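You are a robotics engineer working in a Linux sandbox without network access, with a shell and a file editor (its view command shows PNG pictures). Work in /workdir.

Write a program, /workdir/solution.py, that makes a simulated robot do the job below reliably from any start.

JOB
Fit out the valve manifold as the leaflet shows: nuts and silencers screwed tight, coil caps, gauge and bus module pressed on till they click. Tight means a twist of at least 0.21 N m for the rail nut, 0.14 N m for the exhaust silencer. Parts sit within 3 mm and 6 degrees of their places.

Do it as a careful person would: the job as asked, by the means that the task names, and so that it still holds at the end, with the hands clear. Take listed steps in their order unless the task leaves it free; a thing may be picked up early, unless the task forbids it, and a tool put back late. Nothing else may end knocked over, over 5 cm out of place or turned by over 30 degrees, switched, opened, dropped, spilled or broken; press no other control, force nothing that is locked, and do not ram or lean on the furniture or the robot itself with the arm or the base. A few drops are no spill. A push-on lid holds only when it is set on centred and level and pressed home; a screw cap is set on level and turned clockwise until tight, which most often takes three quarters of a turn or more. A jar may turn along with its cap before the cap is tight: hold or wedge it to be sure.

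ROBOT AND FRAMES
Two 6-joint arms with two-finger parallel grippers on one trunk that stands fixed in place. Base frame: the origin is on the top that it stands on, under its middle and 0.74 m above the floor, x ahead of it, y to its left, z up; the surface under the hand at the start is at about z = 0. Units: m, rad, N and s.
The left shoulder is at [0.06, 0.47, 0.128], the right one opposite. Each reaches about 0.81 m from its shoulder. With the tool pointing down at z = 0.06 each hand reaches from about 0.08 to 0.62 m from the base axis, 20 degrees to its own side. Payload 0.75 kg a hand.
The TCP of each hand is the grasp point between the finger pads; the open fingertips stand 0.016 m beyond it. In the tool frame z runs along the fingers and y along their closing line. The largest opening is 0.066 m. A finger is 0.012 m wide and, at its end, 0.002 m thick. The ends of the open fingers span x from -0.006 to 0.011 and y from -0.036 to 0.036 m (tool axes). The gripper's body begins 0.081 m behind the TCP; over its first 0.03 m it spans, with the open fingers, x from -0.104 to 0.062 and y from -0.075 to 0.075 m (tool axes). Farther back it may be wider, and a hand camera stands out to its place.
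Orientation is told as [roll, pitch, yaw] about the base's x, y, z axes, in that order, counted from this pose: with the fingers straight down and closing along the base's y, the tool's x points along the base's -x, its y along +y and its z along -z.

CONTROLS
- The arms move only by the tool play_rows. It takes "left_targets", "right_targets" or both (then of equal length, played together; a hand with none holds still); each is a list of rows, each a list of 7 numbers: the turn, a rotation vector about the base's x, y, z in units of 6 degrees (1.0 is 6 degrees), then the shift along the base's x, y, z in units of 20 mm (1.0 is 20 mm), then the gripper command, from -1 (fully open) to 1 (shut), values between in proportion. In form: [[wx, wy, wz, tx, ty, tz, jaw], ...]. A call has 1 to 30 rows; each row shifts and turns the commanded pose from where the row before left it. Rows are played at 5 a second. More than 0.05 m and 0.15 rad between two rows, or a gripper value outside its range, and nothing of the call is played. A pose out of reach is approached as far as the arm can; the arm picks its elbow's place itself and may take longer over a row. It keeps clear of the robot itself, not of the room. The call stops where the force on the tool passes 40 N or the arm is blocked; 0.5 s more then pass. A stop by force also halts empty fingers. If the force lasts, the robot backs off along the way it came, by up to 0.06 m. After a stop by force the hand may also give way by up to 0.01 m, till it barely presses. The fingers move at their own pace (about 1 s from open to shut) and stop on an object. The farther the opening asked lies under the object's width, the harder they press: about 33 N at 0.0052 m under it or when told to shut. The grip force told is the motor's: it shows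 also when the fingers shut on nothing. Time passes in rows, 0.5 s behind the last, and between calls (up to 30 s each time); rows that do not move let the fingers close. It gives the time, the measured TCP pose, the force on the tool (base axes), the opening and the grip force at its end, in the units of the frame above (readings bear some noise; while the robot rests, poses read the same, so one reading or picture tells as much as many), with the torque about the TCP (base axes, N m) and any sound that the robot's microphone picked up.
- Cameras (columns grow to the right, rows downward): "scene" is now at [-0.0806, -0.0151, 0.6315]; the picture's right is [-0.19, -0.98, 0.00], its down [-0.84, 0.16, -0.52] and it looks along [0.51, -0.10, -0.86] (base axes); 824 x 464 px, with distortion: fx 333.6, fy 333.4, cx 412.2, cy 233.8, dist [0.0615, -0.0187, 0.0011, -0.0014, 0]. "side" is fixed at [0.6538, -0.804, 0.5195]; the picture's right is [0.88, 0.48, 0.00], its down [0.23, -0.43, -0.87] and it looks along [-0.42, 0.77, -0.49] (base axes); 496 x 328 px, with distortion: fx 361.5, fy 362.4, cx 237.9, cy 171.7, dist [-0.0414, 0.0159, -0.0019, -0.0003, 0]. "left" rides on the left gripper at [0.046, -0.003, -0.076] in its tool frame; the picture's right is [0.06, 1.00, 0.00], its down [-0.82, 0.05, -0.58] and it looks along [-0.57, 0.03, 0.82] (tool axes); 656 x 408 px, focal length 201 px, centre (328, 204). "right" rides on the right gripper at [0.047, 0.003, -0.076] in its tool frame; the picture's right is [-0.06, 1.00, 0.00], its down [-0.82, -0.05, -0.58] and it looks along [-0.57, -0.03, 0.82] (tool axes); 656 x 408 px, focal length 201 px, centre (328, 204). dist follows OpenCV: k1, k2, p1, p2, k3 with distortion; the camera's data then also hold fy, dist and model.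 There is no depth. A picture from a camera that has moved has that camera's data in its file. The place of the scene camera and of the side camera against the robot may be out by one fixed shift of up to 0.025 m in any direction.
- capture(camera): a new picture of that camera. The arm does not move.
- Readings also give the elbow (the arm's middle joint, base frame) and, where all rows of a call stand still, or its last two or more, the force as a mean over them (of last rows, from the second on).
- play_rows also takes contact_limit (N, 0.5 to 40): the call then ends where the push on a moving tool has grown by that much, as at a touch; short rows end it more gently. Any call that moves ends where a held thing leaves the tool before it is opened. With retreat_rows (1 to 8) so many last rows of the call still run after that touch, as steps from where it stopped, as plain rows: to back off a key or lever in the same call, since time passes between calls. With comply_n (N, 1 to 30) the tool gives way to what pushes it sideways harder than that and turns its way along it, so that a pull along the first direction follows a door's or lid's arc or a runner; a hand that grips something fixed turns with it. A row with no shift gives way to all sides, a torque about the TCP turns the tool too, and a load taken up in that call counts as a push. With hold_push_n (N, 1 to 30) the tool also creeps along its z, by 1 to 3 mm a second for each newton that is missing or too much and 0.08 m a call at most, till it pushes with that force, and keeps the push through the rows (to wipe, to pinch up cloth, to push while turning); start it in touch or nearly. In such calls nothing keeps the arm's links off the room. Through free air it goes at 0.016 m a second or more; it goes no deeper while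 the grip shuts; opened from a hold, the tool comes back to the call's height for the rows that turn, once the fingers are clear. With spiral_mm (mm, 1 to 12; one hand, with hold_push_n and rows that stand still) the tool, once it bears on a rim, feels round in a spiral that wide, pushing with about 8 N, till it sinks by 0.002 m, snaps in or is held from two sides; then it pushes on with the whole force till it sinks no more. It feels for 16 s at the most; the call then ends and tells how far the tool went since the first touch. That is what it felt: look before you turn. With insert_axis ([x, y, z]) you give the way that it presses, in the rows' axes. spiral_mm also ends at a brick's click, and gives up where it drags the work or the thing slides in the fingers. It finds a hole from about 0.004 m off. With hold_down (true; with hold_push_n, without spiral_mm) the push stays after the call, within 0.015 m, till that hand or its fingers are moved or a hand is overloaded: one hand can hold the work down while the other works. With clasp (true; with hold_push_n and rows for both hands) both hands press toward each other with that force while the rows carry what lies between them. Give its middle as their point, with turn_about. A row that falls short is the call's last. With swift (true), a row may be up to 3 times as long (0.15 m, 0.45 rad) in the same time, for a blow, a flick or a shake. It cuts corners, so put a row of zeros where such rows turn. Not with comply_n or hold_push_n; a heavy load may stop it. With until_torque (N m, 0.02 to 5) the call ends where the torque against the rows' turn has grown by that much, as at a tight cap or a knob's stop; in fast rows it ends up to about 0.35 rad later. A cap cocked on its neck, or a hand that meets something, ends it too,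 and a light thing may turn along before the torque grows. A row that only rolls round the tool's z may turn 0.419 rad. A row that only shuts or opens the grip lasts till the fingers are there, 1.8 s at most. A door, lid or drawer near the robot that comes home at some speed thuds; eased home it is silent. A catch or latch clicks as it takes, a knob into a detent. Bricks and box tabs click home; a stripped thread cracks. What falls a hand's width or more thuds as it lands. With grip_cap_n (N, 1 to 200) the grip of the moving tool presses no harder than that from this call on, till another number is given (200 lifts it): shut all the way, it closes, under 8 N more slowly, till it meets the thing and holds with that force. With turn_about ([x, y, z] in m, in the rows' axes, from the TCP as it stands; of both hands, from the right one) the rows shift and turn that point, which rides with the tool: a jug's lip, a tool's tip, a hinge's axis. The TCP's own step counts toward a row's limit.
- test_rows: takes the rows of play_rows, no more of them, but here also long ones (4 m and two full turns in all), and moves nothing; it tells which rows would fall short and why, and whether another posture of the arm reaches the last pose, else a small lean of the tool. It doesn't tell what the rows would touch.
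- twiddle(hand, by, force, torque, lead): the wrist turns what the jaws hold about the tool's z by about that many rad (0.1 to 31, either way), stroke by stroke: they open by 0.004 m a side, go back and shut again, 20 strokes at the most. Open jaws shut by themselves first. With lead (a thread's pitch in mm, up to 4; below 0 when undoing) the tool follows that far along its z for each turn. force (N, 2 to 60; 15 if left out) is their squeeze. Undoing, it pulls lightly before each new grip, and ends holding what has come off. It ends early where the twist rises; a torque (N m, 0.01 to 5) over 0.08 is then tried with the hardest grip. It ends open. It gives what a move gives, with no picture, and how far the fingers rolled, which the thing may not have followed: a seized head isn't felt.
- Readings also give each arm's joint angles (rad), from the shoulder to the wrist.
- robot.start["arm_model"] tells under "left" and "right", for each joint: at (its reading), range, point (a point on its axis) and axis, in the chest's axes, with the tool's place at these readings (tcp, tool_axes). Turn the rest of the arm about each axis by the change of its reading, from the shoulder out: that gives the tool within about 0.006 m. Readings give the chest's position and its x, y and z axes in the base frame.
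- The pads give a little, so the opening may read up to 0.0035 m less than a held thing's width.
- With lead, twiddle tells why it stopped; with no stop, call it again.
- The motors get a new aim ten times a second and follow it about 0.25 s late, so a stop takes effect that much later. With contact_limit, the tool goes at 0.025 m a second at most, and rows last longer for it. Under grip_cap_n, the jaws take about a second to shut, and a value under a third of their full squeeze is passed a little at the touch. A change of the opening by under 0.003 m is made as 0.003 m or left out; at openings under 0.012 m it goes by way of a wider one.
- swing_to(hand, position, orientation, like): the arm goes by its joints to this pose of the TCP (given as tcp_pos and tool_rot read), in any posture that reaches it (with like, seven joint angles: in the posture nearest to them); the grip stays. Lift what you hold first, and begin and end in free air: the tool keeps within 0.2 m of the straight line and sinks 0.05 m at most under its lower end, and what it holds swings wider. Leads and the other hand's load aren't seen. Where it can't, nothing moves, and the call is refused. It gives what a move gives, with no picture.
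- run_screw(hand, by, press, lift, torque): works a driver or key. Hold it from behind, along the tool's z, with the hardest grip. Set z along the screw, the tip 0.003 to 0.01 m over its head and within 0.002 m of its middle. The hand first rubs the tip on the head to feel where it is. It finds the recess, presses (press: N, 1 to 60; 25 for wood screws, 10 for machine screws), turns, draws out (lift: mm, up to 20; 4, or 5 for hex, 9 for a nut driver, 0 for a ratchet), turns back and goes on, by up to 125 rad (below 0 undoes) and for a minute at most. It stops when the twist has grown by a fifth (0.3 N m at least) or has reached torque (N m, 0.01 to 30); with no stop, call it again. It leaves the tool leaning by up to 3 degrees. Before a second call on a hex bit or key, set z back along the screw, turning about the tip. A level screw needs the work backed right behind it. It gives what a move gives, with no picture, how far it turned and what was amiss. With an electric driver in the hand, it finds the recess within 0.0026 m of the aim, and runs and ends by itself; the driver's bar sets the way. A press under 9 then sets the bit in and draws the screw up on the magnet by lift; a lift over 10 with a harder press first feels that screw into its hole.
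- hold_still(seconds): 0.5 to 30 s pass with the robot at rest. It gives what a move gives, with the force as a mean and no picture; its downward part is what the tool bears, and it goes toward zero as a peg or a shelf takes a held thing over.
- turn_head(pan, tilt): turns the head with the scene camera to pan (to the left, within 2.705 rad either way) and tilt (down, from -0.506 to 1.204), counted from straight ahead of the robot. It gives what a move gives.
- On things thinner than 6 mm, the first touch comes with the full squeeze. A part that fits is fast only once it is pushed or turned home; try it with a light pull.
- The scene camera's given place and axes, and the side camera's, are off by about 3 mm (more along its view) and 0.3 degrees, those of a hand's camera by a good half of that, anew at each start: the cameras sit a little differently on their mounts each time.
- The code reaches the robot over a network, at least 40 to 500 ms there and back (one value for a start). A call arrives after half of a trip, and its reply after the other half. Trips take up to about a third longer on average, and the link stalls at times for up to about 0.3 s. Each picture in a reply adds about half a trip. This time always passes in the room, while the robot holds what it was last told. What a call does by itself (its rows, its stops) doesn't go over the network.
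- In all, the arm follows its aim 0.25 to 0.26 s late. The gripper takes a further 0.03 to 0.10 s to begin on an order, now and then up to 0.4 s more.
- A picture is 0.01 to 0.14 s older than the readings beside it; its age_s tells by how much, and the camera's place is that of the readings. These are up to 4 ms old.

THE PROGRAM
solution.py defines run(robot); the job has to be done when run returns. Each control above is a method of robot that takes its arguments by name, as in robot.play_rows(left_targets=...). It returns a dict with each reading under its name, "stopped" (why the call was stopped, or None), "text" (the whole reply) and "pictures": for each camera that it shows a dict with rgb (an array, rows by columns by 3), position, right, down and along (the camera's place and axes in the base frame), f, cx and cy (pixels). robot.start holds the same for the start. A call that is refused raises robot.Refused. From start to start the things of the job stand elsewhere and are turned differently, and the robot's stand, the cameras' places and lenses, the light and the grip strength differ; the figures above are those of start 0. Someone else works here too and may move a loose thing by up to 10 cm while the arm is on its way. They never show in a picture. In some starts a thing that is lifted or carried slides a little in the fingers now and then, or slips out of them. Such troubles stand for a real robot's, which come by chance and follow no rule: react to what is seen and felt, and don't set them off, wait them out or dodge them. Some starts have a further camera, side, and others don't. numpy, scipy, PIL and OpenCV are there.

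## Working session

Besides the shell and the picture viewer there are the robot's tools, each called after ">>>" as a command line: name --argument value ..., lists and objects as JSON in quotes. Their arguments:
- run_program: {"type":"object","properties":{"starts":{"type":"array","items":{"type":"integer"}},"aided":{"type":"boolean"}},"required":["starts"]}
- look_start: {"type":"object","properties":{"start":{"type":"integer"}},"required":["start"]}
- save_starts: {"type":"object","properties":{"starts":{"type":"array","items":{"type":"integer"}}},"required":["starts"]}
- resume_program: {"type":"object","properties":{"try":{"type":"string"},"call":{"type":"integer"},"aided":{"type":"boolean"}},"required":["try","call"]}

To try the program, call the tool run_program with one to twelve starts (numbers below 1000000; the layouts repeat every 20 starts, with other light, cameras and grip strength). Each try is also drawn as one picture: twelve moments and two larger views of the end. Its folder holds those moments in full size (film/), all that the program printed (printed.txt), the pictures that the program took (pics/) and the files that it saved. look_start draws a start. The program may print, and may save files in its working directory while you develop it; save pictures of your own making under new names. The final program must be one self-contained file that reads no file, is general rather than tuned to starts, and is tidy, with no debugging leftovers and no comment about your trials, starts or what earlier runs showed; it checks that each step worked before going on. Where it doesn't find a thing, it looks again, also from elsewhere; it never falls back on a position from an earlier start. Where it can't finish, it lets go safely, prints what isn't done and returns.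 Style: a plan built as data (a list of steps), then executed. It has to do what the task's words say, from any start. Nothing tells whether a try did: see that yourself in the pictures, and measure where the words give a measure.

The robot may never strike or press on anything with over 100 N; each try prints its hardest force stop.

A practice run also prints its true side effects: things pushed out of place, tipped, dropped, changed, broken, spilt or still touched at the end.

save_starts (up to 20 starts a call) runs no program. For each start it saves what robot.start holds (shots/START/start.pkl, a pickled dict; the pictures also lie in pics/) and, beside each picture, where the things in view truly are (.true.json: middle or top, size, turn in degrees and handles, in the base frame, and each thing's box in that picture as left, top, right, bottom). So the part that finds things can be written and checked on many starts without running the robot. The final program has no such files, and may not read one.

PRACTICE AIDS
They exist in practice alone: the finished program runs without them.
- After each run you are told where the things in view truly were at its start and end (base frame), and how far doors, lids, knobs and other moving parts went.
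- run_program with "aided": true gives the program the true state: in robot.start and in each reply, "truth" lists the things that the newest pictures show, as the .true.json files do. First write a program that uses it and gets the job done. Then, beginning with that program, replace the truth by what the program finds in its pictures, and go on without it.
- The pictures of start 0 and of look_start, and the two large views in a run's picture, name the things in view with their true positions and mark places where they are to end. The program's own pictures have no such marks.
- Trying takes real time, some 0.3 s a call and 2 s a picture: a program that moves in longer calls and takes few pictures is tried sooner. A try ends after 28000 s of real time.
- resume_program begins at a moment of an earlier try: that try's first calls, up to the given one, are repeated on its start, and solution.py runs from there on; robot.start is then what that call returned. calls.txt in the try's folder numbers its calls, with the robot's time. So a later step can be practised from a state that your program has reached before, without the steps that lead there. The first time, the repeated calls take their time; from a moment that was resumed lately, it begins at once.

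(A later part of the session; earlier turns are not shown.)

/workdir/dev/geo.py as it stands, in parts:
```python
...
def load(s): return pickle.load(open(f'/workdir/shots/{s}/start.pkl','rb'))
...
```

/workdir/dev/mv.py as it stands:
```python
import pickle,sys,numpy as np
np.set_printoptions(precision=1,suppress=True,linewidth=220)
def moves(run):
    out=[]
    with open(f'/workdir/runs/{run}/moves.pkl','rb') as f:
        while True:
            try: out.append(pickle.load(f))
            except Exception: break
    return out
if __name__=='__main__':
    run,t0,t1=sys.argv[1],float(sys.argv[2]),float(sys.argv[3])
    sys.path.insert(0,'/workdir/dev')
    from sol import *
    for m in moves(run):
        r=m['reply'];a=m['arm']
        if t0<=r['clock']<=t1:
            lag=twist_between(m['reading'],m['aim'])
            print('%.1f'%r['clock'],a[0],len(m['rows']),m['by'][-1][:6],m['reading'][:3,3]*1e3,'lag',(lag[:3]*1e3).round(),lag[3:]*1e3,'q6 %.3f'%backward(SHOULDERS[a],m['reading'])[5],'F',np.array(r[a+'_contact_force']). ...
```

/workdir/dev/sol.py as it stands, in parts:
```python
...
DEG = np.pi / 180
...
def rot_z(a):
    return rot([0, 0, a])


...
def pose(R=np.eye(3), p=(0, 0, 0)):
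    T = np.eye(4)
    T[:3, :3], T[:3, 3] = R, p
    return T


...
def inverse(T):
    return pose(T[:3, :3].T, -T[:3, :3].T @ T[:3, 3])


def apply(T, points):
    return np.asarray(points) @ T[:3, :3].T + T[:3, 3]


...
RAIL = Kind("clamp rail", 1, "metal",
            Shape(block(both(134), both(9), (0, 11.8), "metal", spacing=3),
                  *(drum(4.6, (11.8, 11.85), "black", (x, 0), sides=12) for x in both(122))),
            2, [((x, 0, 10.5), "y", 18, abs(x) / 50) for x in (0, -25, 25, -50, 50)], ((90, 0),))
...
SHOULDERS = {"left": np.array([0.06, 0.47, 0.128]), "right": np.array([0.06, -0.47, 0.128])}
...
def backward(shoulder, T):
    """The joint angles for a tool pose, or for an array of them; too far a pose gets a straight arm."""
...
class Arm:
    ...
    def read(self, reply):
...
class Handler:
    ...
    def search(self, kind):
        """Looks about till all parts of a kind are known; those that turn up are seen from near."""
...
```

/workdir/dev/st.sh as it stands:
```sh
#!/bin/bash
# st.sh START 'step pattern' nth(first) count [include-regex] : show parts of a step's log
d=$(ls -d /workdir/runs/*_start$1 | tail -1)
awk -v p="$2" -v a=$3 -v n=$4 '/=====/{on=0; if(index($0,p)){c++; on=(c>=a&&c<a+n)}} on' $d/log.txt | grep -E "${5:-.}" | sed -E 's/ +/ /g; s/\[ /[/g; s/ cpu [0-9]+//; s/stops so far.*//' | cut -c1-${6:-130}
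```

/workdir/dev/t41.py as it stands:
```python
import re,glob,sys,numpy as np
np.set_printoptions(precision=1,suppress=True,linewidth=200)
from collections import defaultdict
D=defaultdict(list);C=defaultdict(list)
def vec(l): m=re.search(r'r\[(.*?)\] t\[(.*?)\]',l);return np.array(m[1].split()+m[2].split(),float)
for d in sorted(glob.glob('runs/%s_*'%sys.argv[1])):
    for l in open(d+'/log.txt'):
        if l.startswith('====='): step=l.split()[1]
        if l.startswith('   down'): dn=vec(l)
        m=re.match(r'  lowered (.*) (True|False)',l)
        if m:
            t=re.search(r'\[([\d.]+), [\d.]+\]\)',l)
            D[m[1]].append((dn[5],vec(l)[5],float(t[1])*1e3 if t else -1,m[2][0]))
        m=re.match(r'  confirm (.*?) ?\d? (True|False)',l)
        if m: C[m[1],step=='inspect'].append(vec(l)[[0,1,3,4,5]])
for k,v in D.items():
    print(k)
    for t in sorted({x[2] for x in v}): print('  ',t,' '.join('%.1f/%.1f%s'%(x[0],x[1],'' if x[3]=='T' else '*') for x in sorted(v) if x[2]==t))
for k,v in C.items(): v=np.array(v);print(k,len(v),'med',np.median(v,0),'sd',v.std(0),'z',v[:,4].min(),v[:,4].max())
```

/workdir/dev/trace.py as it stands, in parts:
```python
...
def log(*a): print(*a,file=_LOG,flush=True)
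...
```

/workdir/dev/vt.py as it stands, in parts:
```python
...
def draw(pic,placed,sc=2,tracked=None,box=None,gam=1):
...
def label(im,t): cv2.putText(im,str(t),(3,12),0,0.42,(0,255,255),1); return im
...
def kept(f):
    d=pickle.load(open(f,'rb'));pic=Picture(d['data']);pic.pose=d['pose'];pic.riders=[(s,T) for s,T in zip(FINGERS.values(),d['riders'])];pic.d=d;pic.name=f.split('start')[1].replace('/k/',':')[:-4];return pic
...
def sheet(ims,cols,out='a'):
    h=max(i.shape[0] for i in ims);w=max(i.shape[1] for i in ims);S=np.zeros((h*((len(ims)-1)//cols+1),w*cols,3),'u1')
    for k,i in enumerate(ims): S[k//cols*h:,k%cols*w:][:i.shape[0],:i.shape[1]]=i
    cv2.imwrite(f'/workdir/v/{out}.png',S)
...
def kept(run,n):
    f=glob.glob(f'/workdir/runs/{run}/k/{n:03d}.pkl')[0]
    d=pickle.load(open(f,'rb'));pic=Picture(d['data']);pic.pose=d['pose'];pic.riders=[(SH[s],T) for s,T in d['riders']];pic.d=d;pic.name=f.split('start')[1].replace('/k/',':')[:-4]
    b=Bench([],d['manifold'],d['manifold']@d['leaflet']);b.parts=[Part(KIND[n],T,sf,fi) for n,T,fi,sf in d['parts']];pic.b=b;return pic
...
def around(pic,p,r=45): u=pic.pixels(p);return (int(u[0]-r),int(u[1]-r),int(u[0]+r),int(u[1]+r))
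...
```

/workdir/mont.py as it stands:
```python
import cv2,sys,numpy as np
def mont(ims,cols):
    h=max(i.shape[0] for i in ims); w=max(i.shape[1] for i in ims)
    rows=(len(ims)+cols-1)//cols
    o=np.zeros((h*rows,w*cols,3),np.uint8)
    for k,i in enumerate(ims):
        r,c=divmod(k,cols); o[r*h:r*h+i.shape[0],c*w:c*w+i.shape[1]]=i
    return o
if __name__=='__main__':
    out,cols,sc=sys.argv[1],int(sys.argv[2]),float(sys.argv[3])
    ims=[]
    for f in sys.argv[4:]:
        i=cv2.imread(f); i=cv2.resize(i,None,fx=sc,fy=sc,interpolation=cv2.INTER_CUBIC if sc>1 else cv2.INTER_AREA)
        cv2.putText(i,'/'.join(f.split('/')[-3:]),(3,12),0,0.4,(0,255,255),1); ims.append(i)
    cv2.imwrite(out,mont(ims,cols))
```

View /workdir/v/a.png

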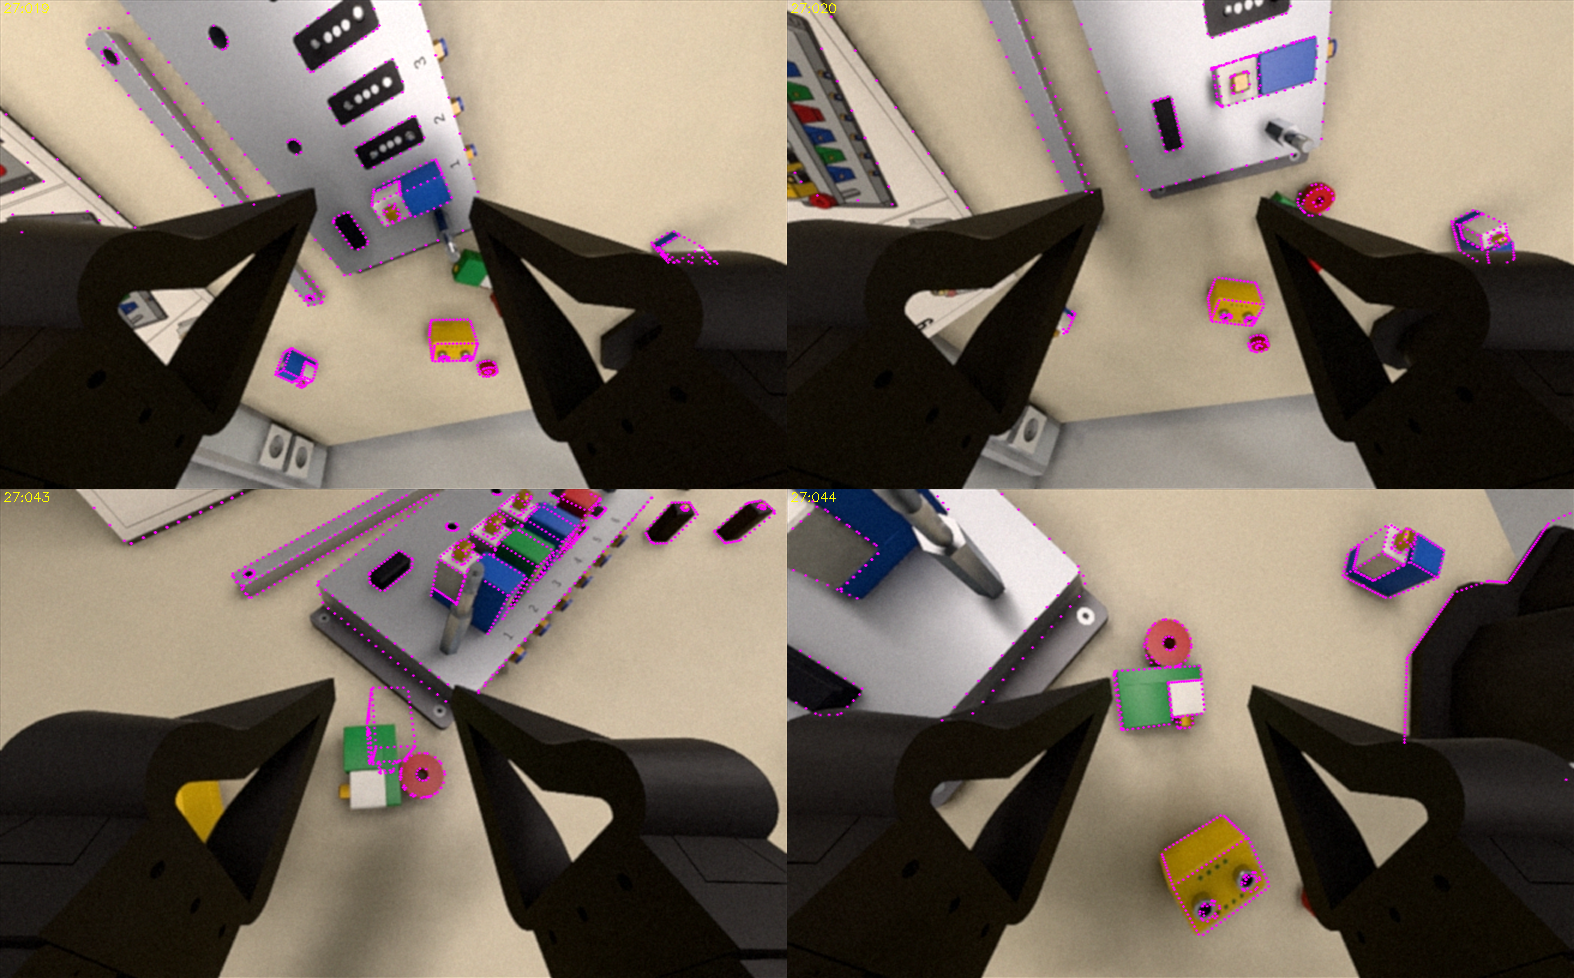

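```bash
cd /workdir/dev && cat > t44.py <<'E'
from vt import *
from mv import moves
for d in sorted(glob.glob('../runs/%s_*'%sys.argv[1])):
    for m in moves(d.split('/')[-1]):
        a=m['arm'];r=m['reply']
        if 'out of reach' in r['text'] or 'passed its limit' in r['text'] or 'blocked' in r['text']:
            print(d[-2:],r['clock'],a,m['by'][-3:],np.array(r[a+'_joint angles']),backward(SHOULDERS[a],m['reading']),[l[:200] for l in r['text'].splitlines() if 'out of reach' in l or 'stopped' in l])
s=pickle.load(open('../shots/0/start.pkl','rb'))
for h in SHOULDERS: print([j['range'] for j in s['arm_model'][h]['joints']])
E
python t44.py 021; grep -c REFUSED ../runs/021*/log.txt | tr '\n' ' '; grep -h REFUSED ../runs/021*/log.txt | sort | uniq -c | sort -rn | head -5 | cut -c1-250
```

```text
27 305.7 left ['travel', 'follow', 'play'] [ 0.9 -0.3  0.   2.6 -0.5  0.1 -2.5] [-0.9 -0.3  2.6  0.5  0.1  2.6] ["left hand out of reach, approached as far as the arm can: row 13 (row 13: the arm can't take that pose from this posture; short by 0.005 m and 0.0 rad)"]
27 315.9 left ['travel', 'follow', 'play'] [ 0.9 -0.3  0.   2.6 -2.6  0.  -0.4] [-0.9 -0.3  2.6  2.5  0.   0.5] ["left hand out of reach, approached as far as the arm can: row 1 (row 1: the arm can't take that pose from this posture; short by 0.004 m and 0.0 rad)"]
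27 356.5 left ['move', 'follow', 'play'] [ 1.7  0.4  0.   2.3 -2.1  0.7  2.6] [-1.7  0.4  2.3  2.1  0.7 -2.6] ["left hand out of reach, approached as far as the arm can: row 1 (row 1: the arm would meet the robot's body; short by 0.004 m and 0.017 rad)"]
34 1318.9 right ['push', 'follow', 'play'] [ 1.   0.6  0.   1.3  0.4  0.8 -0.8] [ 1.   0.6  1.3  0.4  0.8 -0.8] ['stopped in row 2 (right hand): the force on the tool passed its limit at 40 N (the readings are from after the stop); the commanded pose is now the measured one']
../runs/021_start27/log.txt:1 ../runs/021_start29/log.txt:0 ../runs/021_start30/log.txt:0 ../runs/021_start33/log.txt:0 ../runs/021_start34/log.txt:0 ../runs/021_start36/log.txt:0 ../runs/021_start37/log.txt:0 ../runs/021_start39/log.txt:0 ../runs/021_start55/log.txt:0 ../runs/021_start81/log.txt:0 ../runs/021_start92/log.txt:0 ../runs/021_start98/log.txt:0       1 REFUSED it found no way there; nothing movedTraceback (most recent call last):
  File "/workdir/dev/t44.py", line 9, in <module>
    for h in SHOULDERS: print([j['range'] for j in s['arm_model'][h]['joints']])
                                                   ~~~~~~~~~~~~~~~~~^^^^^^^^^^
KeyError: 'joints'
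```

```bash
cd /workdir && dev/st.sh 29 'clamp rail' 2 4 'choose|rail|TROUBLE|miss|pic|====|stopped|load|hover' 170 | head -90
```

```text
===== set on clamp rail (the studs)
 pic 63
 locate clamp rail 0.10 r[0.2 -0.9 0.3] t[0.2 -0.3 -0.3] ([0.462, -0.098, 0.014], 68.0, 8, [0.0, 0.029])
 pic 64
 found clamp rail 0.63 [464.4 -102. 0.1] lean 0
 pic 65
 check clamp rail 0.70 d=0.17 [448. -123.7 8.8] moved [-16.4 -21.7 8.7] lean 90
TROUBLE no clamp rail was found that can be gripped
===== set on clamp rail (the studs)
 pic 66
 found clamp rail 0.78 [456.7 -101.5 8.5] lean 85
TROUBLE no clamp rail was found that can be gripped
===== set on clamp rail (the studs)
 pic 67
 found clamp rail 0.71 [461.2 -99.9 0.5] lean 1
 choose right cost 3.0 the studs [461.2 -99.9 0.5] slant 15
 pic 68
 check clamp rail 0.75 d=0.15 [455.2 -107.3 1.4] moved [-6. -7.4 0.9] lean 0
 pick miss [-0.6 -0.3 -1.1] cost 2.5
 load sup 0.88>0.88 ext 74 change [0.1 -6.9 0.2] [0.3 0.3 -1.2]
 pic 69
 load sup 0.84>0.98 ext 73 change [0.1 3.7 -0.3] [-2.6 -0.4 -8.8]
 pic 70
 load sup 0.99>0.99 ext 68 change [0. 0.2 0. ] [0.2 0. -0.2]
 pic 71
 hover r[-0.2 -0.4 -0. ] t[0.4 0.4 23.7] slant 33
 load sup 1.00>1.00 ext 65 change [0. 0. 0.] [0. 0. -0.]
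 pic 72
 lowered clamp rail False r[0. 0.4 0.1] t[-0.7 0.2 22.6] ([0.302, 0.115, 0.092], 90.0, 0, [0.086, 0.098])
 load sup 0.98>0.98 ext 71 change [-0.1 0.2 0.1] [0.2 -0.1 -0.2]
 pic 73
 load sup 0.98>0.98 ext 70 change [-0. 0. 0.] [-0.1 0. 0.1]
 pic 74
 load sup 0.99>0.99 ext 70 change [-0. -0.2 -0. ] [-0.1 -0. 0.1]
 pic 75
 hover r[0.1 0. 0.1] t[-0. 0.3 25.4] slant 33
 load sup 1.00>1.00 ext 65 change [-0. 0. 0.] [0. -0. 0.]
 pic 76
 lowered clamp rail False r[0.2 0.5 0.1] t[-1.7 0.2 22.5] ([0.302, 0.116, 0.092], 90.0, 0, [0.085, 0.098])
466.1 r n2 hold_push_n=6 spiral_mm=3 insert_axis=[0, 0, -1] [297.1 102. 81.3] F [1. 5. 2.] Mz 0.04 op 17.4/32 the right tool went since the first touch: [-0.0014, 0.0006,
 load sup 0.99>0.99 ext 62 change [-0. -0. 0.] [0. 0. -0.]
 pic 77
 lowered clamp rail False r[0.1 1.1 -0. ] t[-2.6 -1.1 10.7] ([0.301, 0.116, 0.081], 90.0, 6, [0.06, 0.101])
 load sup 0.99>0.99 ext 77 change [0.1 9.5 -0.2] [0.2 0. 1.4]
 pic 78
 load sup 0.99>0.99 ext 89 change [-0. 0.8 0.1] [0. 0. 0.1]
 pic 79
 load sup 0.99>0.99 ext 90 change [0. 0. 0.] [0. 0. -0.]
 pic 80
 hover r[-0.1 -0.1 0.1] t[0.3 -0.2 23.6] slant 23
 load sup 1.00>1.00 ext 85 change [0. 0. 0.] [0. 0. -0.]
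 pic 81
 lowered clamp rail False r[0.3 0.7 -0.1] t[-2.3 0. 20.9] ([0.302, 0.116, 0.09], 90.0, 1, [0.081, 0.099])
484.1 r n2 hold_push_n=6 spiral_mm=4 insert_axis=[0, 0, -1] [297.8 103. 82.1] F [-1. -0. 0.] Mz 0.01 op 17.4/32 the right tool went since the first touch: [-0.0006, 0.000
 load sup 0.75>0.87 ext 102 change [-0. 11.2 -0.2] [10.3 -0.5 -5.5]
 pic 82
 lowered clamp rail False r[0.5 11.9 0. ] t[-9.7 -1. 20.2] ([0.302, 0.116, 0.081], 90.0, 6, [0.06, 0.101])
 load sup 0.48>0.89 ext 89 change [0.2 11.4 -0.5] [-0.2 0.1 3.2]
 pic 83
 load sup 0.37>0.88 ext 96 change [0.4 14.2 1.1] [8.5 0.5 6.8]
 pic 84
 load sup 0.97>0.97 ext 122 change [0.2 0.8 0. ] [2.6 0. -0.5]
 pic 85
 hover r[-0.3 -0.8 0.1] t[62. -24.1 3. ] slant 16
 load sup 0.92>0.92 ext 117 change [0. -0. -0.] [0. 0. 0.]
 pic 86
 lowered clamp rail False r[0.2 0.3 0.2] t[55.7 -23.7 -7.7] ([0.277, 0.057, 0.06], 90.0, 2, [0.05, 0.07])
 load sup 0.92>0.92 ext 102 change [0.1 -2.8 0.1] [1.7 0. 1. ]
 pic 87
 load sup 0.74>0.74 ext 118 change [-0.6 7.1 -1.1] [1.1 -0.2 1.1]
 pic 88
 load sup 0.72>0.72 ext 103 change [-0. 0.1 -0. ] [0.1 -0. 0.2]
 pic 89
 hover r[-0.2 -0. 0. ] t[72.7 -28.3 4.7] slant 19
 load sup 0.72>0.72 ext 97 change [-0. 0. -0.] [-0. -0. 0.]
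 pic 90
 lowered clamp rail False r[-0.2 -0. 0.3] t[66.6 -30.6 -19.8] ([0.271, 0.062, 0.048], 90.0, 1, [0.041, 0.056])
561.6 r n2 hold_push_n=6 spiral_mm=6 insert_axis=[0, 0, -1] [264.3 19.3 54.1] F [-7. -19. -3.] Mz 0.01 op 17.4/32 the right tool went since the first touch: [-0.0026, 0.0
 load sup 0.71>0.71 ext 95 change [0. -0. 0.] [0. -0. 0.]
 pic 91
 lowered clamp rail False r[0.2 -0.8 -0.1] t[66.6 -33.7 -26.8] ([0.268, 0.063, 0.041], 90.0, 0, [0.035, 0.047])
 load sup 0.92>0.92 ext 98 change [0.4 -1.8 0.6] [1.6 0.1 -0.1]
 pic 92
 load sup 0.74>0.74 ext 107 change [-0.3 -1.9 -0.7] [0.3 -0. 1. ]
 pic 93
 load sup 0.73>0.73 ext 124 change [-0.1 -0.9 -0.1] [0.2 -0.1 0.7]
 pic 94
 hover r[0.1 0.3 -0. ] t[58.2 -23. 11.6] slant 14
 load sup 0.66>0.66 ext 101 change [0. -0. -0.] [-0. 0. -0.]
 pic 95
```

```bash
cd /workdir && for d in runs/02[01]_*; do echo -n "${d: -2} "; grep "lowered clamp" $d/log.txt | sed -E 's/.*rail (.).* t(\[[^]]*\]) \(\[[0-9.]*, ([-0-9.]*).*/\1 \2 \3 |/; s/ +/ /g' | head -4 | tr '\n' ' '; echo; done; dev/st.sh 29 'clamp rail' 4 1 . 200 | sed -n '/pic 82/,/pic 86/p'
```

```text
20 F [ 0.8 0.6 25.9] -0.103 | F [ 0.2 0.5 23.2] -0.102 | T [-2.2 0.3 -0.9] -0.1 | 
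21 T [ 1. -0.3 -0.5] 0.001 | 
22 T [ 0.1 -0.4 -0.1] -0.05 | 
23 F [ 0.3 -0.4 22.7] 0.004 | F [-0.7 -0.2 22.6] 0.003 | F [-2.8 0.2 -1.2] 0.0 | F [-0.1 -0.8 22.6] 0.003 | 
24 F [ 1.1 -0.1 21.4] -0.001 | T [ 0.9 -0.1 -0.5] 0.0 | 
26 F [1.9 0.5 9.9] 0.049 | F [-0.2 0. 23.5] 0.048 | T [ 1.7 0.5 -0.1] 0.049 | 
28 T [0.9 0. 0.4] -0.1 | 
51 T [ 0.6 0.5 -0.2] -0.1 | 
27 T [-1.4 0.4 -0.5] 0.001 | 
29 F [-0.7 0.2 22.6] 0.115 | F [-1.7 0.2 22.5] 0.116 | F [-2.6 -1.1 10.7] 0.116 | F [-2.3 0. 20.9] 0.116 | 
30 T [-1.6 0.2 -0.6] 0.001 | 
33 T [ 0.6 0.2 -0.3] 0.0 | 
34 T [-1.3 0.7 -1. ] 0.001 | 
36 T [ 0.3 0.4 -0.4] 0.049 | 
37 F [ 1.9 -0.2 22.1] -0.049 | F [ 0.3 0.1 23.3] -0.048 | T [ 3. 0.7 -0.6] -0.05 | 
39 F [ 0.6 0.5 22.9] 0.003 | F [ 0.6 0.4 23. ] 0.002 | T [ 2.9 0.2 -1.1] 0.0 | 
55 F [ 0.3 -0.4 23.6] -0.103 | F [ 0.7 -0.3 23.6] -0.104 | F [-3.6 0.2 -0.4] -0.099 | F [ 0.3 -1.2 23.6] -0.103 | 
81 T [ 0.4 0.2 -1.4] 0.001 | 
92 T [-0.3 -0.2 -0.8] 0.0 | 
98 T [ 0.6 0.2 -0.1] -0.001 | 
 pic 82
 lowered clamp rail False r[0.5 11.9 0. ] t[-9.7 -1. 20.2] ([0.302, 0.116, 0.081], 90.0, 6, [0.06, 0.101])
485.8 r n0 [298. 103. 82.] F [-4. -8. -4.] Mz -0.03 op 17.4/32
486.9 r n0 [294.1 98.6 107.8] F [-0. 5. -8.] Mz 0.00 op 17.6/32
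 hand sup 0.96 ext 169 innov [-0.1 -0.1 -0.1] [-0.2 0.2 0.8] sd [2.7 1.9 1.9]
 load sup 0.48>0.89 ext 89 change [0.2 11.4 -0.5] [-0.2 0.1 3.2]
 pic 83
488.9 r n3 [279.1 94.6 103.4] F [-6. -2. -0.] Mz 0.34 op 17.6/32
489.9 r n0 [284.4 69.2 91.9] F [-2. -5. 0.] Mz 0.05 op 17.5/31
 hand sup 0.41 ext 150 innov [-1.9 1.4 -1.5] [-1.8 4.8 4.8] sd [3.9 3.6 6.8]
 load sup 0.37>0.88 ext 96 change [0.4 14.2 1.1] [8.5 0.5 6.8]
 pic 84
491.6 r n2 [276.7 40.9 86.4] F [-3. -10. -1.] Mz 0.01 op 17.4/32
492.6 r n0 [274.8 27.8 86.4] F [-1. -0. 1.] Mz 0.00 op 17.4/32
 hand sup 0.67 ext 141 innov [-2.1 -1. -1.7] [-0.3 0.6 -4.9] sd [2.6 2.3 5.9]
 load sup 0.97>0.97 ext 122 change [0.2 0.8 0. ] [2.6 0. -0.5]
 pic 85
494.1 r n2 [273.7 24.8 84.5] F [-1. -5. -3.] Mz 0.07 op 17.4/32
495.0 r n0 [275. 25.1 86.5] F [2. 0. -2.] Mz 0.04 op 17.4/32
496.0 r n2 [275.1 24.8 83.3] F [4. 9. -1.] Mz -0.02 op 17.4/33
496.9 r n0 [274.3 23.1 81.9] F [-1. -2. -3.] Mz -0.03 op 17.4/31
498.1 r n2 [273.8 23.5 80.5] F [0. 1. -9.] Mz 0.04 op 17.4/32
499.1 r n0 [274.8 27.2 93.9] F [2. 3. -4.] Mz -0.01 op 17.4/32
500.2 r n2 [274.3 24.2 82.6] F [-5. -16. -2.] Mz 0.02 op 17.4/32
501.1 r n0 [274.3 24. 80.7] F [-2. -5. 0.] Mz 0.02 op 17.4/32
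502.1 r n2 [275.2 26.6 87.2] F [0. 2. -8.] Mz -0.05 op 17.4/32
503.1 r n0 [275.3 26.4 85.2] F [2. 4. -7.] Mz -0.01 op 17.4/32
504.1 r n2 [273.4 23.2 80. ] F [1. -0. -2.] Mz -0.01 op 17.4/32
505.1 r n0 [274. 24.5 80. ] F [1. 1. -4.] Mz -0.01 op 17.4/32
 hover r[-0.3 -0.8 0.1] t[62. -24.1 3. ] slant 16
506.6 r n4 [275.2 27.4 85.8] F [-1. -2. -7.] Mz 0.00 op 17.4/32
 down r[0.2 0.6 0.1] t[58.8 -22.9 9.1] to 23.0
508.1 r n4 [273.6 25. 72.4] F [3. 11. 3.] Mz -0.03 op 17.4/32
 down r[-0.4 -1.1 0.3] t[61.7 -24.7 -4.6] to 20.2
509.6 r n4 [275. 27.4 77.1] F [-1. 0. -7.] Mz 0.04 op 17.4/32
 down r[-0.1 0.1 0. ] t[59. -23.1 0.3] to 17.4
511.0 r n4 [274.9 27.7 74.8] F [-0. 1. -1.] Mz -0.05 op 17.4/32
 down r[-0.1 -0.2 0.1] t[58.7 -23.2 -2. ] to 14.7
512.5 r n4 [274.1 29.7 72.1] F [0. 3. 1.] Mz -0.05 op 17.4/32
 down r[0. 0. 0.1] t[56.7 -24. -4.7] to 11.9
514.0 r n4 [271.5 28.1 66.1] F [4. 19. 4.] Mz -0.07 op 17.4/32
 down r[-0.5 -0.6 0.3] t[58.5 -26.8 -10.8] to 9.1
515.5 r n4 [275.5 30.9 75.4] F [-2. -1. -4.] Mz 0.06 op 17.4/32
 down r[0.5 0.7 0.3] t[55.3 -22.5 -1.2] to 6.3
517.0 r n4 [275. 31.7 70.3] F [-2. -1. 7.] Mz 0.01 op 17.4/32
 down r[0.3 0.6 0.2] t[54.5 -23. -6.3] to 3.6
518.2 r n3 [274.4 31.3 69.6] F [-5. -11. 8.] Mz 0.06 op 17.4/32
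 down r[0.2 0.3 0. ] t[54.9 -23.6 -7.2] to 0.8
519.8 r n4 [274.3 30.6 69.1] F [2. 10. 17.] Mz -0.06 op 17.4/32
 down r[0.2 0.3 0.2] t[55.7 -23.7 -7.7] to -2.0
 hand sup 0.62 ext 126 innov [-1.1 -0.4 -1.2] [0.1 0. -2.6] sd [2.5 2.3 4.7]
 load sup 0.92>0.92 ext 117 change [0. -0. -0.] [0. 0. 0.]
 pic 86
```

```bash
cd /workdir/dev && export OMP_NUM_THREADS=1 && cat >> vt.py <<'E'
def true_manifold(run):
    d=pickle.load(open(sorted(glob.glob(f'/workdir/runs/{run}/k/*.pkl'))[-1],'rb'));M=d['manifold']
    return pose(rot_z(-90*DEG),[round((M[0,3]-.339)/.05)*.05+.339,round(M[1,3]/.05)*.05,0])
E
cat > t45.py <<'E'
from vt import *
import re
ims=[]
for d in sorted(glob.glob('../runs/02[01]_*')):
    run=d.split('/')[-1];L=open(d+'/log.txt').read()
    n=int(re.search(r'pic (\d+).*\n  lowered clamp',L)[1]);TM=true_manifold(run);o=[]
    pic=kept(run,n);D=pic.d
    t=[t for t in D['truth'] if t['name']=='clamp rail'][0];c=apply(D['manifold']@inverse(TM),t['centre'])
    est=apply(D['tool']@D['hold'],RAIL.shape.middle);R=(D['tool']@D['hold'])[:3,:3];s=np.sign(R[:,0]@D['tool'][:3,0])
    ch=re.findall(r'load sup.*\[(.*)\]\n  pic (?:%d|%d|%d) '%(n-3,n-2,n-1),L)
    print(run[-2:],D['arm'][0],'err along(tool x) %.1f z %.1f'%(s*R[:,0]@(est-c)*1e3,(est-c)[2]*1e3),'hold x %.0f pitch %.0f'%(D['hold'][0,3]*1e3,np.arcsin(D['tool'][2,0])/DEG),'changes x',[c.split()[0] for c in ch],'z',[c.split()[2] for c in ch])
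    if run[-2:] in('20','23','39','55','37','33'):
        pic=kept(run,n-1);pic.riders=pic.riders[:2];T=pic.d['tool']@pic.d['hold'];ims.append(label(draw(pic,[(RAIL.shape,T)],6,box=around(pic,apply(T,[-s*.11,0,.012]),30)),pic.name))
sheet(ims,3)
E
python t45.py
```

```text
20 r err along(tool x) -2.3 z 1.8 hold x 1 pitch -0 changes x ['-0.', '0.1', '0.2'] z ['0.5', '0.', '0.1']
21 l err along(tool x) -2.0 z -0.6 hold x -26 pitch 0 changes x ['-0.6', '-0.3', '-0.2'] z ['-2.2', '-0.6', '-0.4']
22 r err along(tool x) -0.1 z -0.1 hold x 2 pitch -0 changes x ['0.9', '0.7', '0.5'] z ['-1.1', '-0.6', '-0.2']
23 l err along(tool x) -3.7 z -1.4 hold x 0 pitch 0 changes x ['0.3', '0.2', '0.1'] z ['-0.4', '-0.2', '0.9']
24 r err along(tool x) -2.1 z -1.7 hold x 1 pitch 8 changes x ['0.9', '0.4', '0.2'] z ['-1.2', '-0.7', '0.']
26 r err along(tool x) -2.9 z -0.2 hold x -24 pitch -9 changes x ['-0.2', '-0.1', '-0.'] z ['-1.', '-0.2', '-0.1']
28 r err along(tool x) -1.0 z 0.3 hold x 1 pitch -15 changes x ['-1.', '-0.6', '-0.4'] z ['-0.8', '0.', '0.']
51 r err along(tool x) -0.6 z -0.3 hold x 0 pitch 0 changes x ['-0.1', '-0.1', '0.1'] z ['-0.3', '-0.2', '-0.1']
27 l err along(tool x) -2.4 z -0.6 hold x 2 pitch -15 changes x ['-0.8', '-0.3', '-0.1'] z ['-1.2', '-0.4', '-0.1']
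29 r err along(tool x) -14.4 z -1.5 hold x -6 pitch 33 changes x ['0.3', '-2.6', '0.2'] z ['-1.2', '-8.8', '-0.2']
30 l err along(tool x) -2.5 z -0.6 hold x -0 pitch -8 changes x ['-0.5', '-0.3', '-0.1'] z ['-1.5', '-0.4', '0.1']
33 r err along(tool x) -0.6 z -0.4 hold x 1 pitch -8 changes x ['-0.3', '-0.1', '0.'] z ['-1.3', '-0.4', '-0.2']
34 l err along(tool x) -2.3 z -1.1 hold x 3 pitch -15 changes x ['0.1', '0.1', '0.1'] z ['-0.7', '-0.2', '0.1']
36 r err along(tool x) -1.3 z -0.5 hold x 2 pitch -15 changes x ['-0.2', '0.', '-0.1'] z ['-0.3', '-0.2', '0.1']
37 l err along(tool x) -2.8 z -0.9 hold x 2 pitch -9 changes x ['0.1', '-0.', '-0.1'] z ['0.3', '0.1', '-0.']
39 l err along(tool x) -3.6 z -1.1 hold x 1 pitch 0 changes x ['0.6', '0.4', '0.'] z ['-1.6', '-0.6', '-0.3']
55 r err along(tool x) -2.7 z -0.5 hold x -2 pitch 8 changes x ['-0.3', '-0.3', '-0.'] z ['-1.', '-0.5', '-0.1']
81 l err along(tool x) -0.6 z -1.5 hold x -51 pitch 0 changes x ['-0.4', '-0.2', '-0.3'] z ['-0.3', '0.', '-0.']
92 l err along(tool x) -0.2 z -0.9 hold x 2 pitch -14 changes x ['-0.6', '0.2', '0.1'] z ['-2.', '-0.6', '-0.1']
98 r err along(tool x) -1.6 z -0.2 hold x -22 pitch -16 changes x ['-0.8', '-0.1', '-0.1'] z ['-1.3', '-0.1', '-0.']
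```

View /workdir/v/a.png

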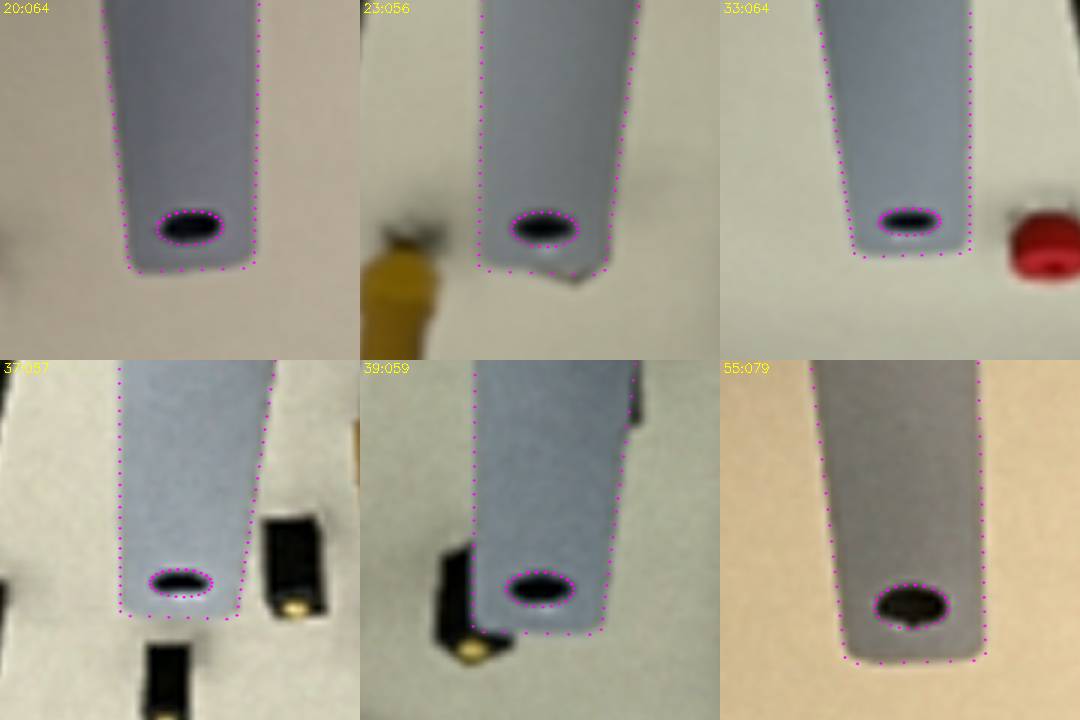

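```bash
cd /workdir && dev/st.sh 98 'inspect' 1 1 'plate|confirm station 4|pic' 150; dev/st.sh 98 'set on blanking' 1 3 'plate|confirm|pic' 150; echo; dev/st.sh 37 'clamp rail' 1 2 'locate|confirm|===' 150;  dev/st.sh 37 'gauge' 1 2 'gauge|pic' 120 | head -16; grep "found gauge" runs/021_start37/log.txt; echo;  dev/st.sh 33 'set on blanking' 1 2 'plate|pic' 120 | head -12; python dev/t41.py 021
```

```text
===== inspect blue valve (station 1), green valve (station 2), blue valve (station 3), blanking plate (station 4), green valve (station 5), blue valve
 pic 53
 locate blanking plate 0.77 r[-0.6 3.2 -0.9] t[-3.6 -1.8 5. ] ([0.315, -0.017, 0.045], -90.0, 0, [0.028, 0.062])
 confirm station 4 False r[0.2 3. -1. ] t[-3.3 -0.3 2.7]
TROUBLE the blanking plate does not sit right on station 4
===== set on blanking plate (station 4)
 pic 30
 check blanking plate 0.89 d=0.14 [668.5 320.8 -0.6] moved [1.7 0.8 0.1] lean 0
 pick miss [-0.4 0.3 -1.7] cost 2.8
 pic 31
 pic 32
 pic 33
 pic 34
 lowered blanking plate True r[0.1 -0.1 0. ] t[-0.1 0.3 -0.5] ([0.315, -0.017, 0.045], -90.0, 0, [0.028, 0.062])
 pic 35
 locate blanking plate 0.91 r[0.7 -0.1 -0.2] t[0.3 1.2 -1.8] ([0.315, -0.017, 0.045], -90.0, 0, [0.028, 0.062])
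 confirm station 4 True r[0.8 -0.1 -0.2] t[0.3 1.6 -2.3]
===== set on blanking plate (station 4)
 pic 54
 locate blanking plate 0.91 r[-0.3 -0. -0.2] t[0.8 0.1 -0.4] ([0.315, -0.017, 0.045], -90.0, 0, [0.028, 0.062])
 confirm station 4 True r[-0.3 -0. -0.3] t[0.2 0. -0.6]

===== set on clamp rail (the studs)
 locate clamp rail 0.90 r[0.1 0.5 0. ] t[0.4 0.2 -1.2] ([0.253, -0.05, 0.068], 90.0, 0, [0.062, 0.074])
 confirm the studs False r[0.5 -1.3 0.1] t[3.5 0.9 -1.7]
===== set on clamp rail (the studs)
 locate clamp rail 0.85 r[0.2 -0.3 -0.1] t[-0.2 0.7 0.3] ([0.253, -0.05, 0.068], 90.0, 0, [0.062, 0.074])
 confirm the studs True r[0.2 -0.3 -0.1] t[-0. 0.8 0.2]
===== press on gauge (the gauge port)
 choose right cost 2.2 the gauge port [133.7 -355.9 -0.7] slant 30
 pic 143
 check gauge 0.33 d=0.15 [97.3 -404.7 3.9] moved [-36.4 -48.8 4.6] lean 56
 found gauge 0.98 [177.6 -335.2 38.7] lean 178
TROUBLE the gauge is not where it was
===== press on gauge (the gauge port)
 pic 144
 check gauge 0.98 d=0.14 [178.1 -335. 39.2] moved [0.5 0.2 0.5] lean 179
 pick miss [-0.2 -0.8 -0.7] cost 5.2
 pic 145
 pic 146
 pic 147
 pic 148
 locate gauge 0.69 r[2.7 -5.2 -0.3] t[0.1 1.4 -0.1] None
 choose right cost 3.8 the gauge port [480.5 -419.5 18.6] slant 49
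  found gauge 0.94 [ 134.7 -356.3   -0.5] lean 0
  found gauge 0.98 [ 177.6 -335.2   38.7] lean 178

===== set on blanking plate (station 4)
 pic 30
 check blanking plate 0.06 d=0.15 [248. 460.8 -0.4] moved [-0.1 26.1 0. ] lean 0
 found blanking plate 0.96 [231.2 508.5 -0.8] lean 0
TROUBLE the blanking plate is not where it was
===== set on blanking plate (station 4)
 pic 31
 check blanking plate 0.94 d=0.15 [230.3 508.5 -0.2] moved [-0.9 0. 0.6] lean 0
 pick miss [-0.4 -0.5 -0.8] cost 2.3
 pic 32
 pic 33
 pic 34
blue valve
   28.0 -1.4/-1.5 -1.4/-1.4 -1.4/-1.4 -1.3/-1.4 -1.2/-1.3 -1.1/-1.1 -1.1/-1.1 -1.1/-1.0 -1.1/-1.0 -1.1/-0.9 -1.1/-0.9 -1.1/-0.9 -1.0/-0.9 -0.9/-1.0 -0.9/-0.8 -0.9/-0.8 -0.9/-0.8 -0.9/-0.8 -0.8/-0.8 -0.8/-0.8 -0.7/-0.7 -0.7/-0.7 -0.7/-0.6 -0.6/-0.5 -0.6/-0.5 -0.5/-0.6 -0.5/-0.5 -0.5/-0.5 -0.5/-0.5 -0.5/-0.2 -0.4/-0.5 -0.3/-0.3 -0.1/-0.1 0.3/0.3 0.5/0.5
   29.0 -0.7/-0.6
   35.0 6.7/6.7*
   36.0 6.7/6.7* 6.9/7.0* 7.2/7.1*
green valve
   28.0 -1.5/-1.4 -1.3/-1.2 -1.1/-1.0 -1.0/-0.9 -1.0/-0.9 -0.9/-0.9 -0.9/-0.8 -0.9/-0.8 -0.8/-0.9 -0.8/-0.8 -0.8/-0.7 -0.8/-0.6 -0.8/-0.6 -0.7/-0.6 -0.7/-0.6 -0.6/-0.6 -0.6/-0.5 -0.6/-0.4 -0.5/-0.5 -0.4/-0.4 0.0/0.0 0.2/0.1 7.8/-1.8
   29.0 0.0/0.0
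   35.0 7.8/7.8* 7.8/7.9*
   36.0 6.7/6.7*
blanking plate
   28.0 -1.0/-1.0 -1.0/-1.0 -0.9/-0.9 -0.8/-0.8 -0.8/-0.7 -0.8/-0.7 -0.8/-0.6 -0.8/-0.2 -0.8/8.6* -0.6/-0.6 -0.6/-0.5 -0.4/-0.5 17.0/-0.2
   36.0 7.2/7.3* 17.0/7.7*
clamp rail
   35.0 -19.8/-26.8*
   40.0 -13.8/-19.9*
   41.0 -19.8/-19.8*
   48.0 -13.8/-13.8*
   50.0 -7.7/-7.7*
   60.0 7.5/10.4* 7.5/10.8* 20.9/20.2* 22.6/10.7*
   61.0 8.8/9.1*
   62.0 -1.4/-1.4 -1.3/-1.4 -1.0/-1.0 -0.8/-0.8 -0.6/-0.6 -0.5/-0.5 -0.4/-0.4 -0.3/-0.3 -0.1/-0.1 22.8/-1.9* 23.0/-1.1 23.3/-0.6 23.6/-0.7 23.6/-0.4*
   81.0 20.9/20.9*
   85.0 22.1/22.1* 22.6/22.5*
   86.0 22.4/22.6* 22.8/22.7* 22.9/22.9* 23.0/23.0* 23.3/23.3* 23.6/23.6* 23.6/23.6* 23.6/23.6*
rail nut
   81.0 7.2/7.2 7.6/7.6 7.6/7.7 7.8/7.9 7.8/7.9 7.9/7.9 8.0/8.2 8.1/8.1 8.1/8.2 8.2/8.2 8.2/8.2 8.2/8.3 8.2/8.3 8.3/8.3 8.3/8.3 8.3/8.3 8.3/8.4 8.4/8.0 8.4/8.4 8.4/8.6 8.5/8.5 8.5/8.5 8.5/8.6 8.6/8.6
exhaust silencer
   23.0 2.8/2.8 3.0/3.0 3.1/3.1 3.1/3.1 3.2/3.2 3.2/3.2 3.3/3.3 3.3/3.3 3.5/3.5 3.5/3.5 3.6/3.6 3.6/3.6 3.6/3.6 3.7/3.7 3.7/3.7 3.8/3.8 3.8/3.8 3.8/3.8 3.8/3.8 4.1/4.1 4.1/4.1 4.3/4.3 4.5/4.5 8.8/4.0
   26.0 8.8/8.8*
   27.0 8.8/8.8*
bus module
   -1 3.3/3.4 3.6/3.7 3.7/3.7 4.3/4.3 4.3/4.3 4.5/4.6 4.7/4.7 4.7/4.8 4.9/4.9 5.0/5.0 6.9/1.1 6.9/6.9* 6.9/6.9* 7.4/7.4* 7.7/7.7*
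gauge
   -1 -0.5/-0.5 -0.4/-0.4 -0.2/-0.2 -0.1/-0.1 -0.0/-0.0 0.1/0.1 0.1/0.1 0.2/0.2 0.5/0.5 0.9/0.9 6.1/6.1* 6.5/-0.4 6.5/6.5* 7.4/0.8 7.4/7.4* 7.5/7.5* 8.1/8.1*
coil cap
   58.0 1.1/1.1 1.3/1.3 1.4/1.4 1.8/1.8 2.2/2.2
   59.0 -0.3/-0.3 -0.3/-0.3 -0.3/0.8 -0.2/-0.2 -0.1/-0.1 -0.0/-0.0 -0.0/-0.0 0.0/0.0 0.2/0.2 0.2/0.2 0.2/0.2 0.2/0.2 0.2/0.2 0.3/0.3 0.3/0.3 0.3/0.3 0.4/0.4 0.4/0.4 0.4/0.4 0.5/0.5 0.5/0.5 0.6/0.6 0.6/0.6 0.6/0.6 0.6/0.6 0.6/0.6 0.6/0.6 0.7/0.7 0.7/0.7 0.8/0.4* 0.8/0.8 0.8/0.8 0.8/0.8 0.8/1.2 0.9/0.5* 0.9/0.9 1.0/1.0 1.0/1.0 1.1/1.1 1.1/1.1 1.3/1.3 1.4/1.4 1.4/1.4 1.8/1.8 1.8/1.8 1.9/1.9 2.2/2.2 5.3/-0.2 5.7/-1.1 6.3/-0.1 6.5/3.3* 7.0/0.5 8.2/2.5
   61.0 2.1/2.1
   62.0 5.6/5.6*
   64.0 5.3/5.3* 5.3/5.3*
   65.0 5.9/5.9* 5.9/5.9* 5.9/5.9* 6.2/6.2* 6.3/6.3* 6.3/6.3* 6.4/6.4* 6.5/10.3* 6.8/6.8* 6.9/6.9* 7.0/7.0* 7.0/7.0* 7.9/7.9* 8.1/8.1* 8.2/8.2* 8.5/8.5* 10.3/10.3*
   66.0 5.7/5.7* 6.5/6.5* 6.6/6.6*
('station', False) 73 med [ 0.1  0.   0.   0.1 -1.6] sd [0.9 0.7 0.6 0.6 0.7] z -2.9 -0.2
('station', True) 76 med [ 0.1  0.   0.3  0.3 -1.8] sd [0.6 0.9 0.8 0.4 1. ] z -2.7 2.7
('the studs', False) 13 med [-0.3 -0.3  0.1 -0.2 -1.3] sd [0.8 0.7 1.1 0.5 0.7] z -2.3 0.4
('stud', False) 24 med [ 0.1  0.  -0.4 -0.1  8. ] sd [1.1 0.9 0.5 0.3 0.7] z 5.5 9.1
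('exhaust', False) 24 med [ 0.6  0.2 -0.6  0.4  2.9] sd [0.6 0.6 0.4 0.4 0.7] z 1.2 4.2
('the connector', False) 12 med [0. 0. 0. 0. 0.] sd [1.8 1.1 1.  0.2 0.5] z 0.0 1.7
('the gauge port', False) 12 med [0. 0. 0. 0. 0.] sd [0. 0. 0. 0. 0.] z 0.0 0.0
('coil', False) 60 med [0. 0. 0. 0. 0.] sd [0.4 0.5 0.1 0.  0. ] z 0.0 0.3
```

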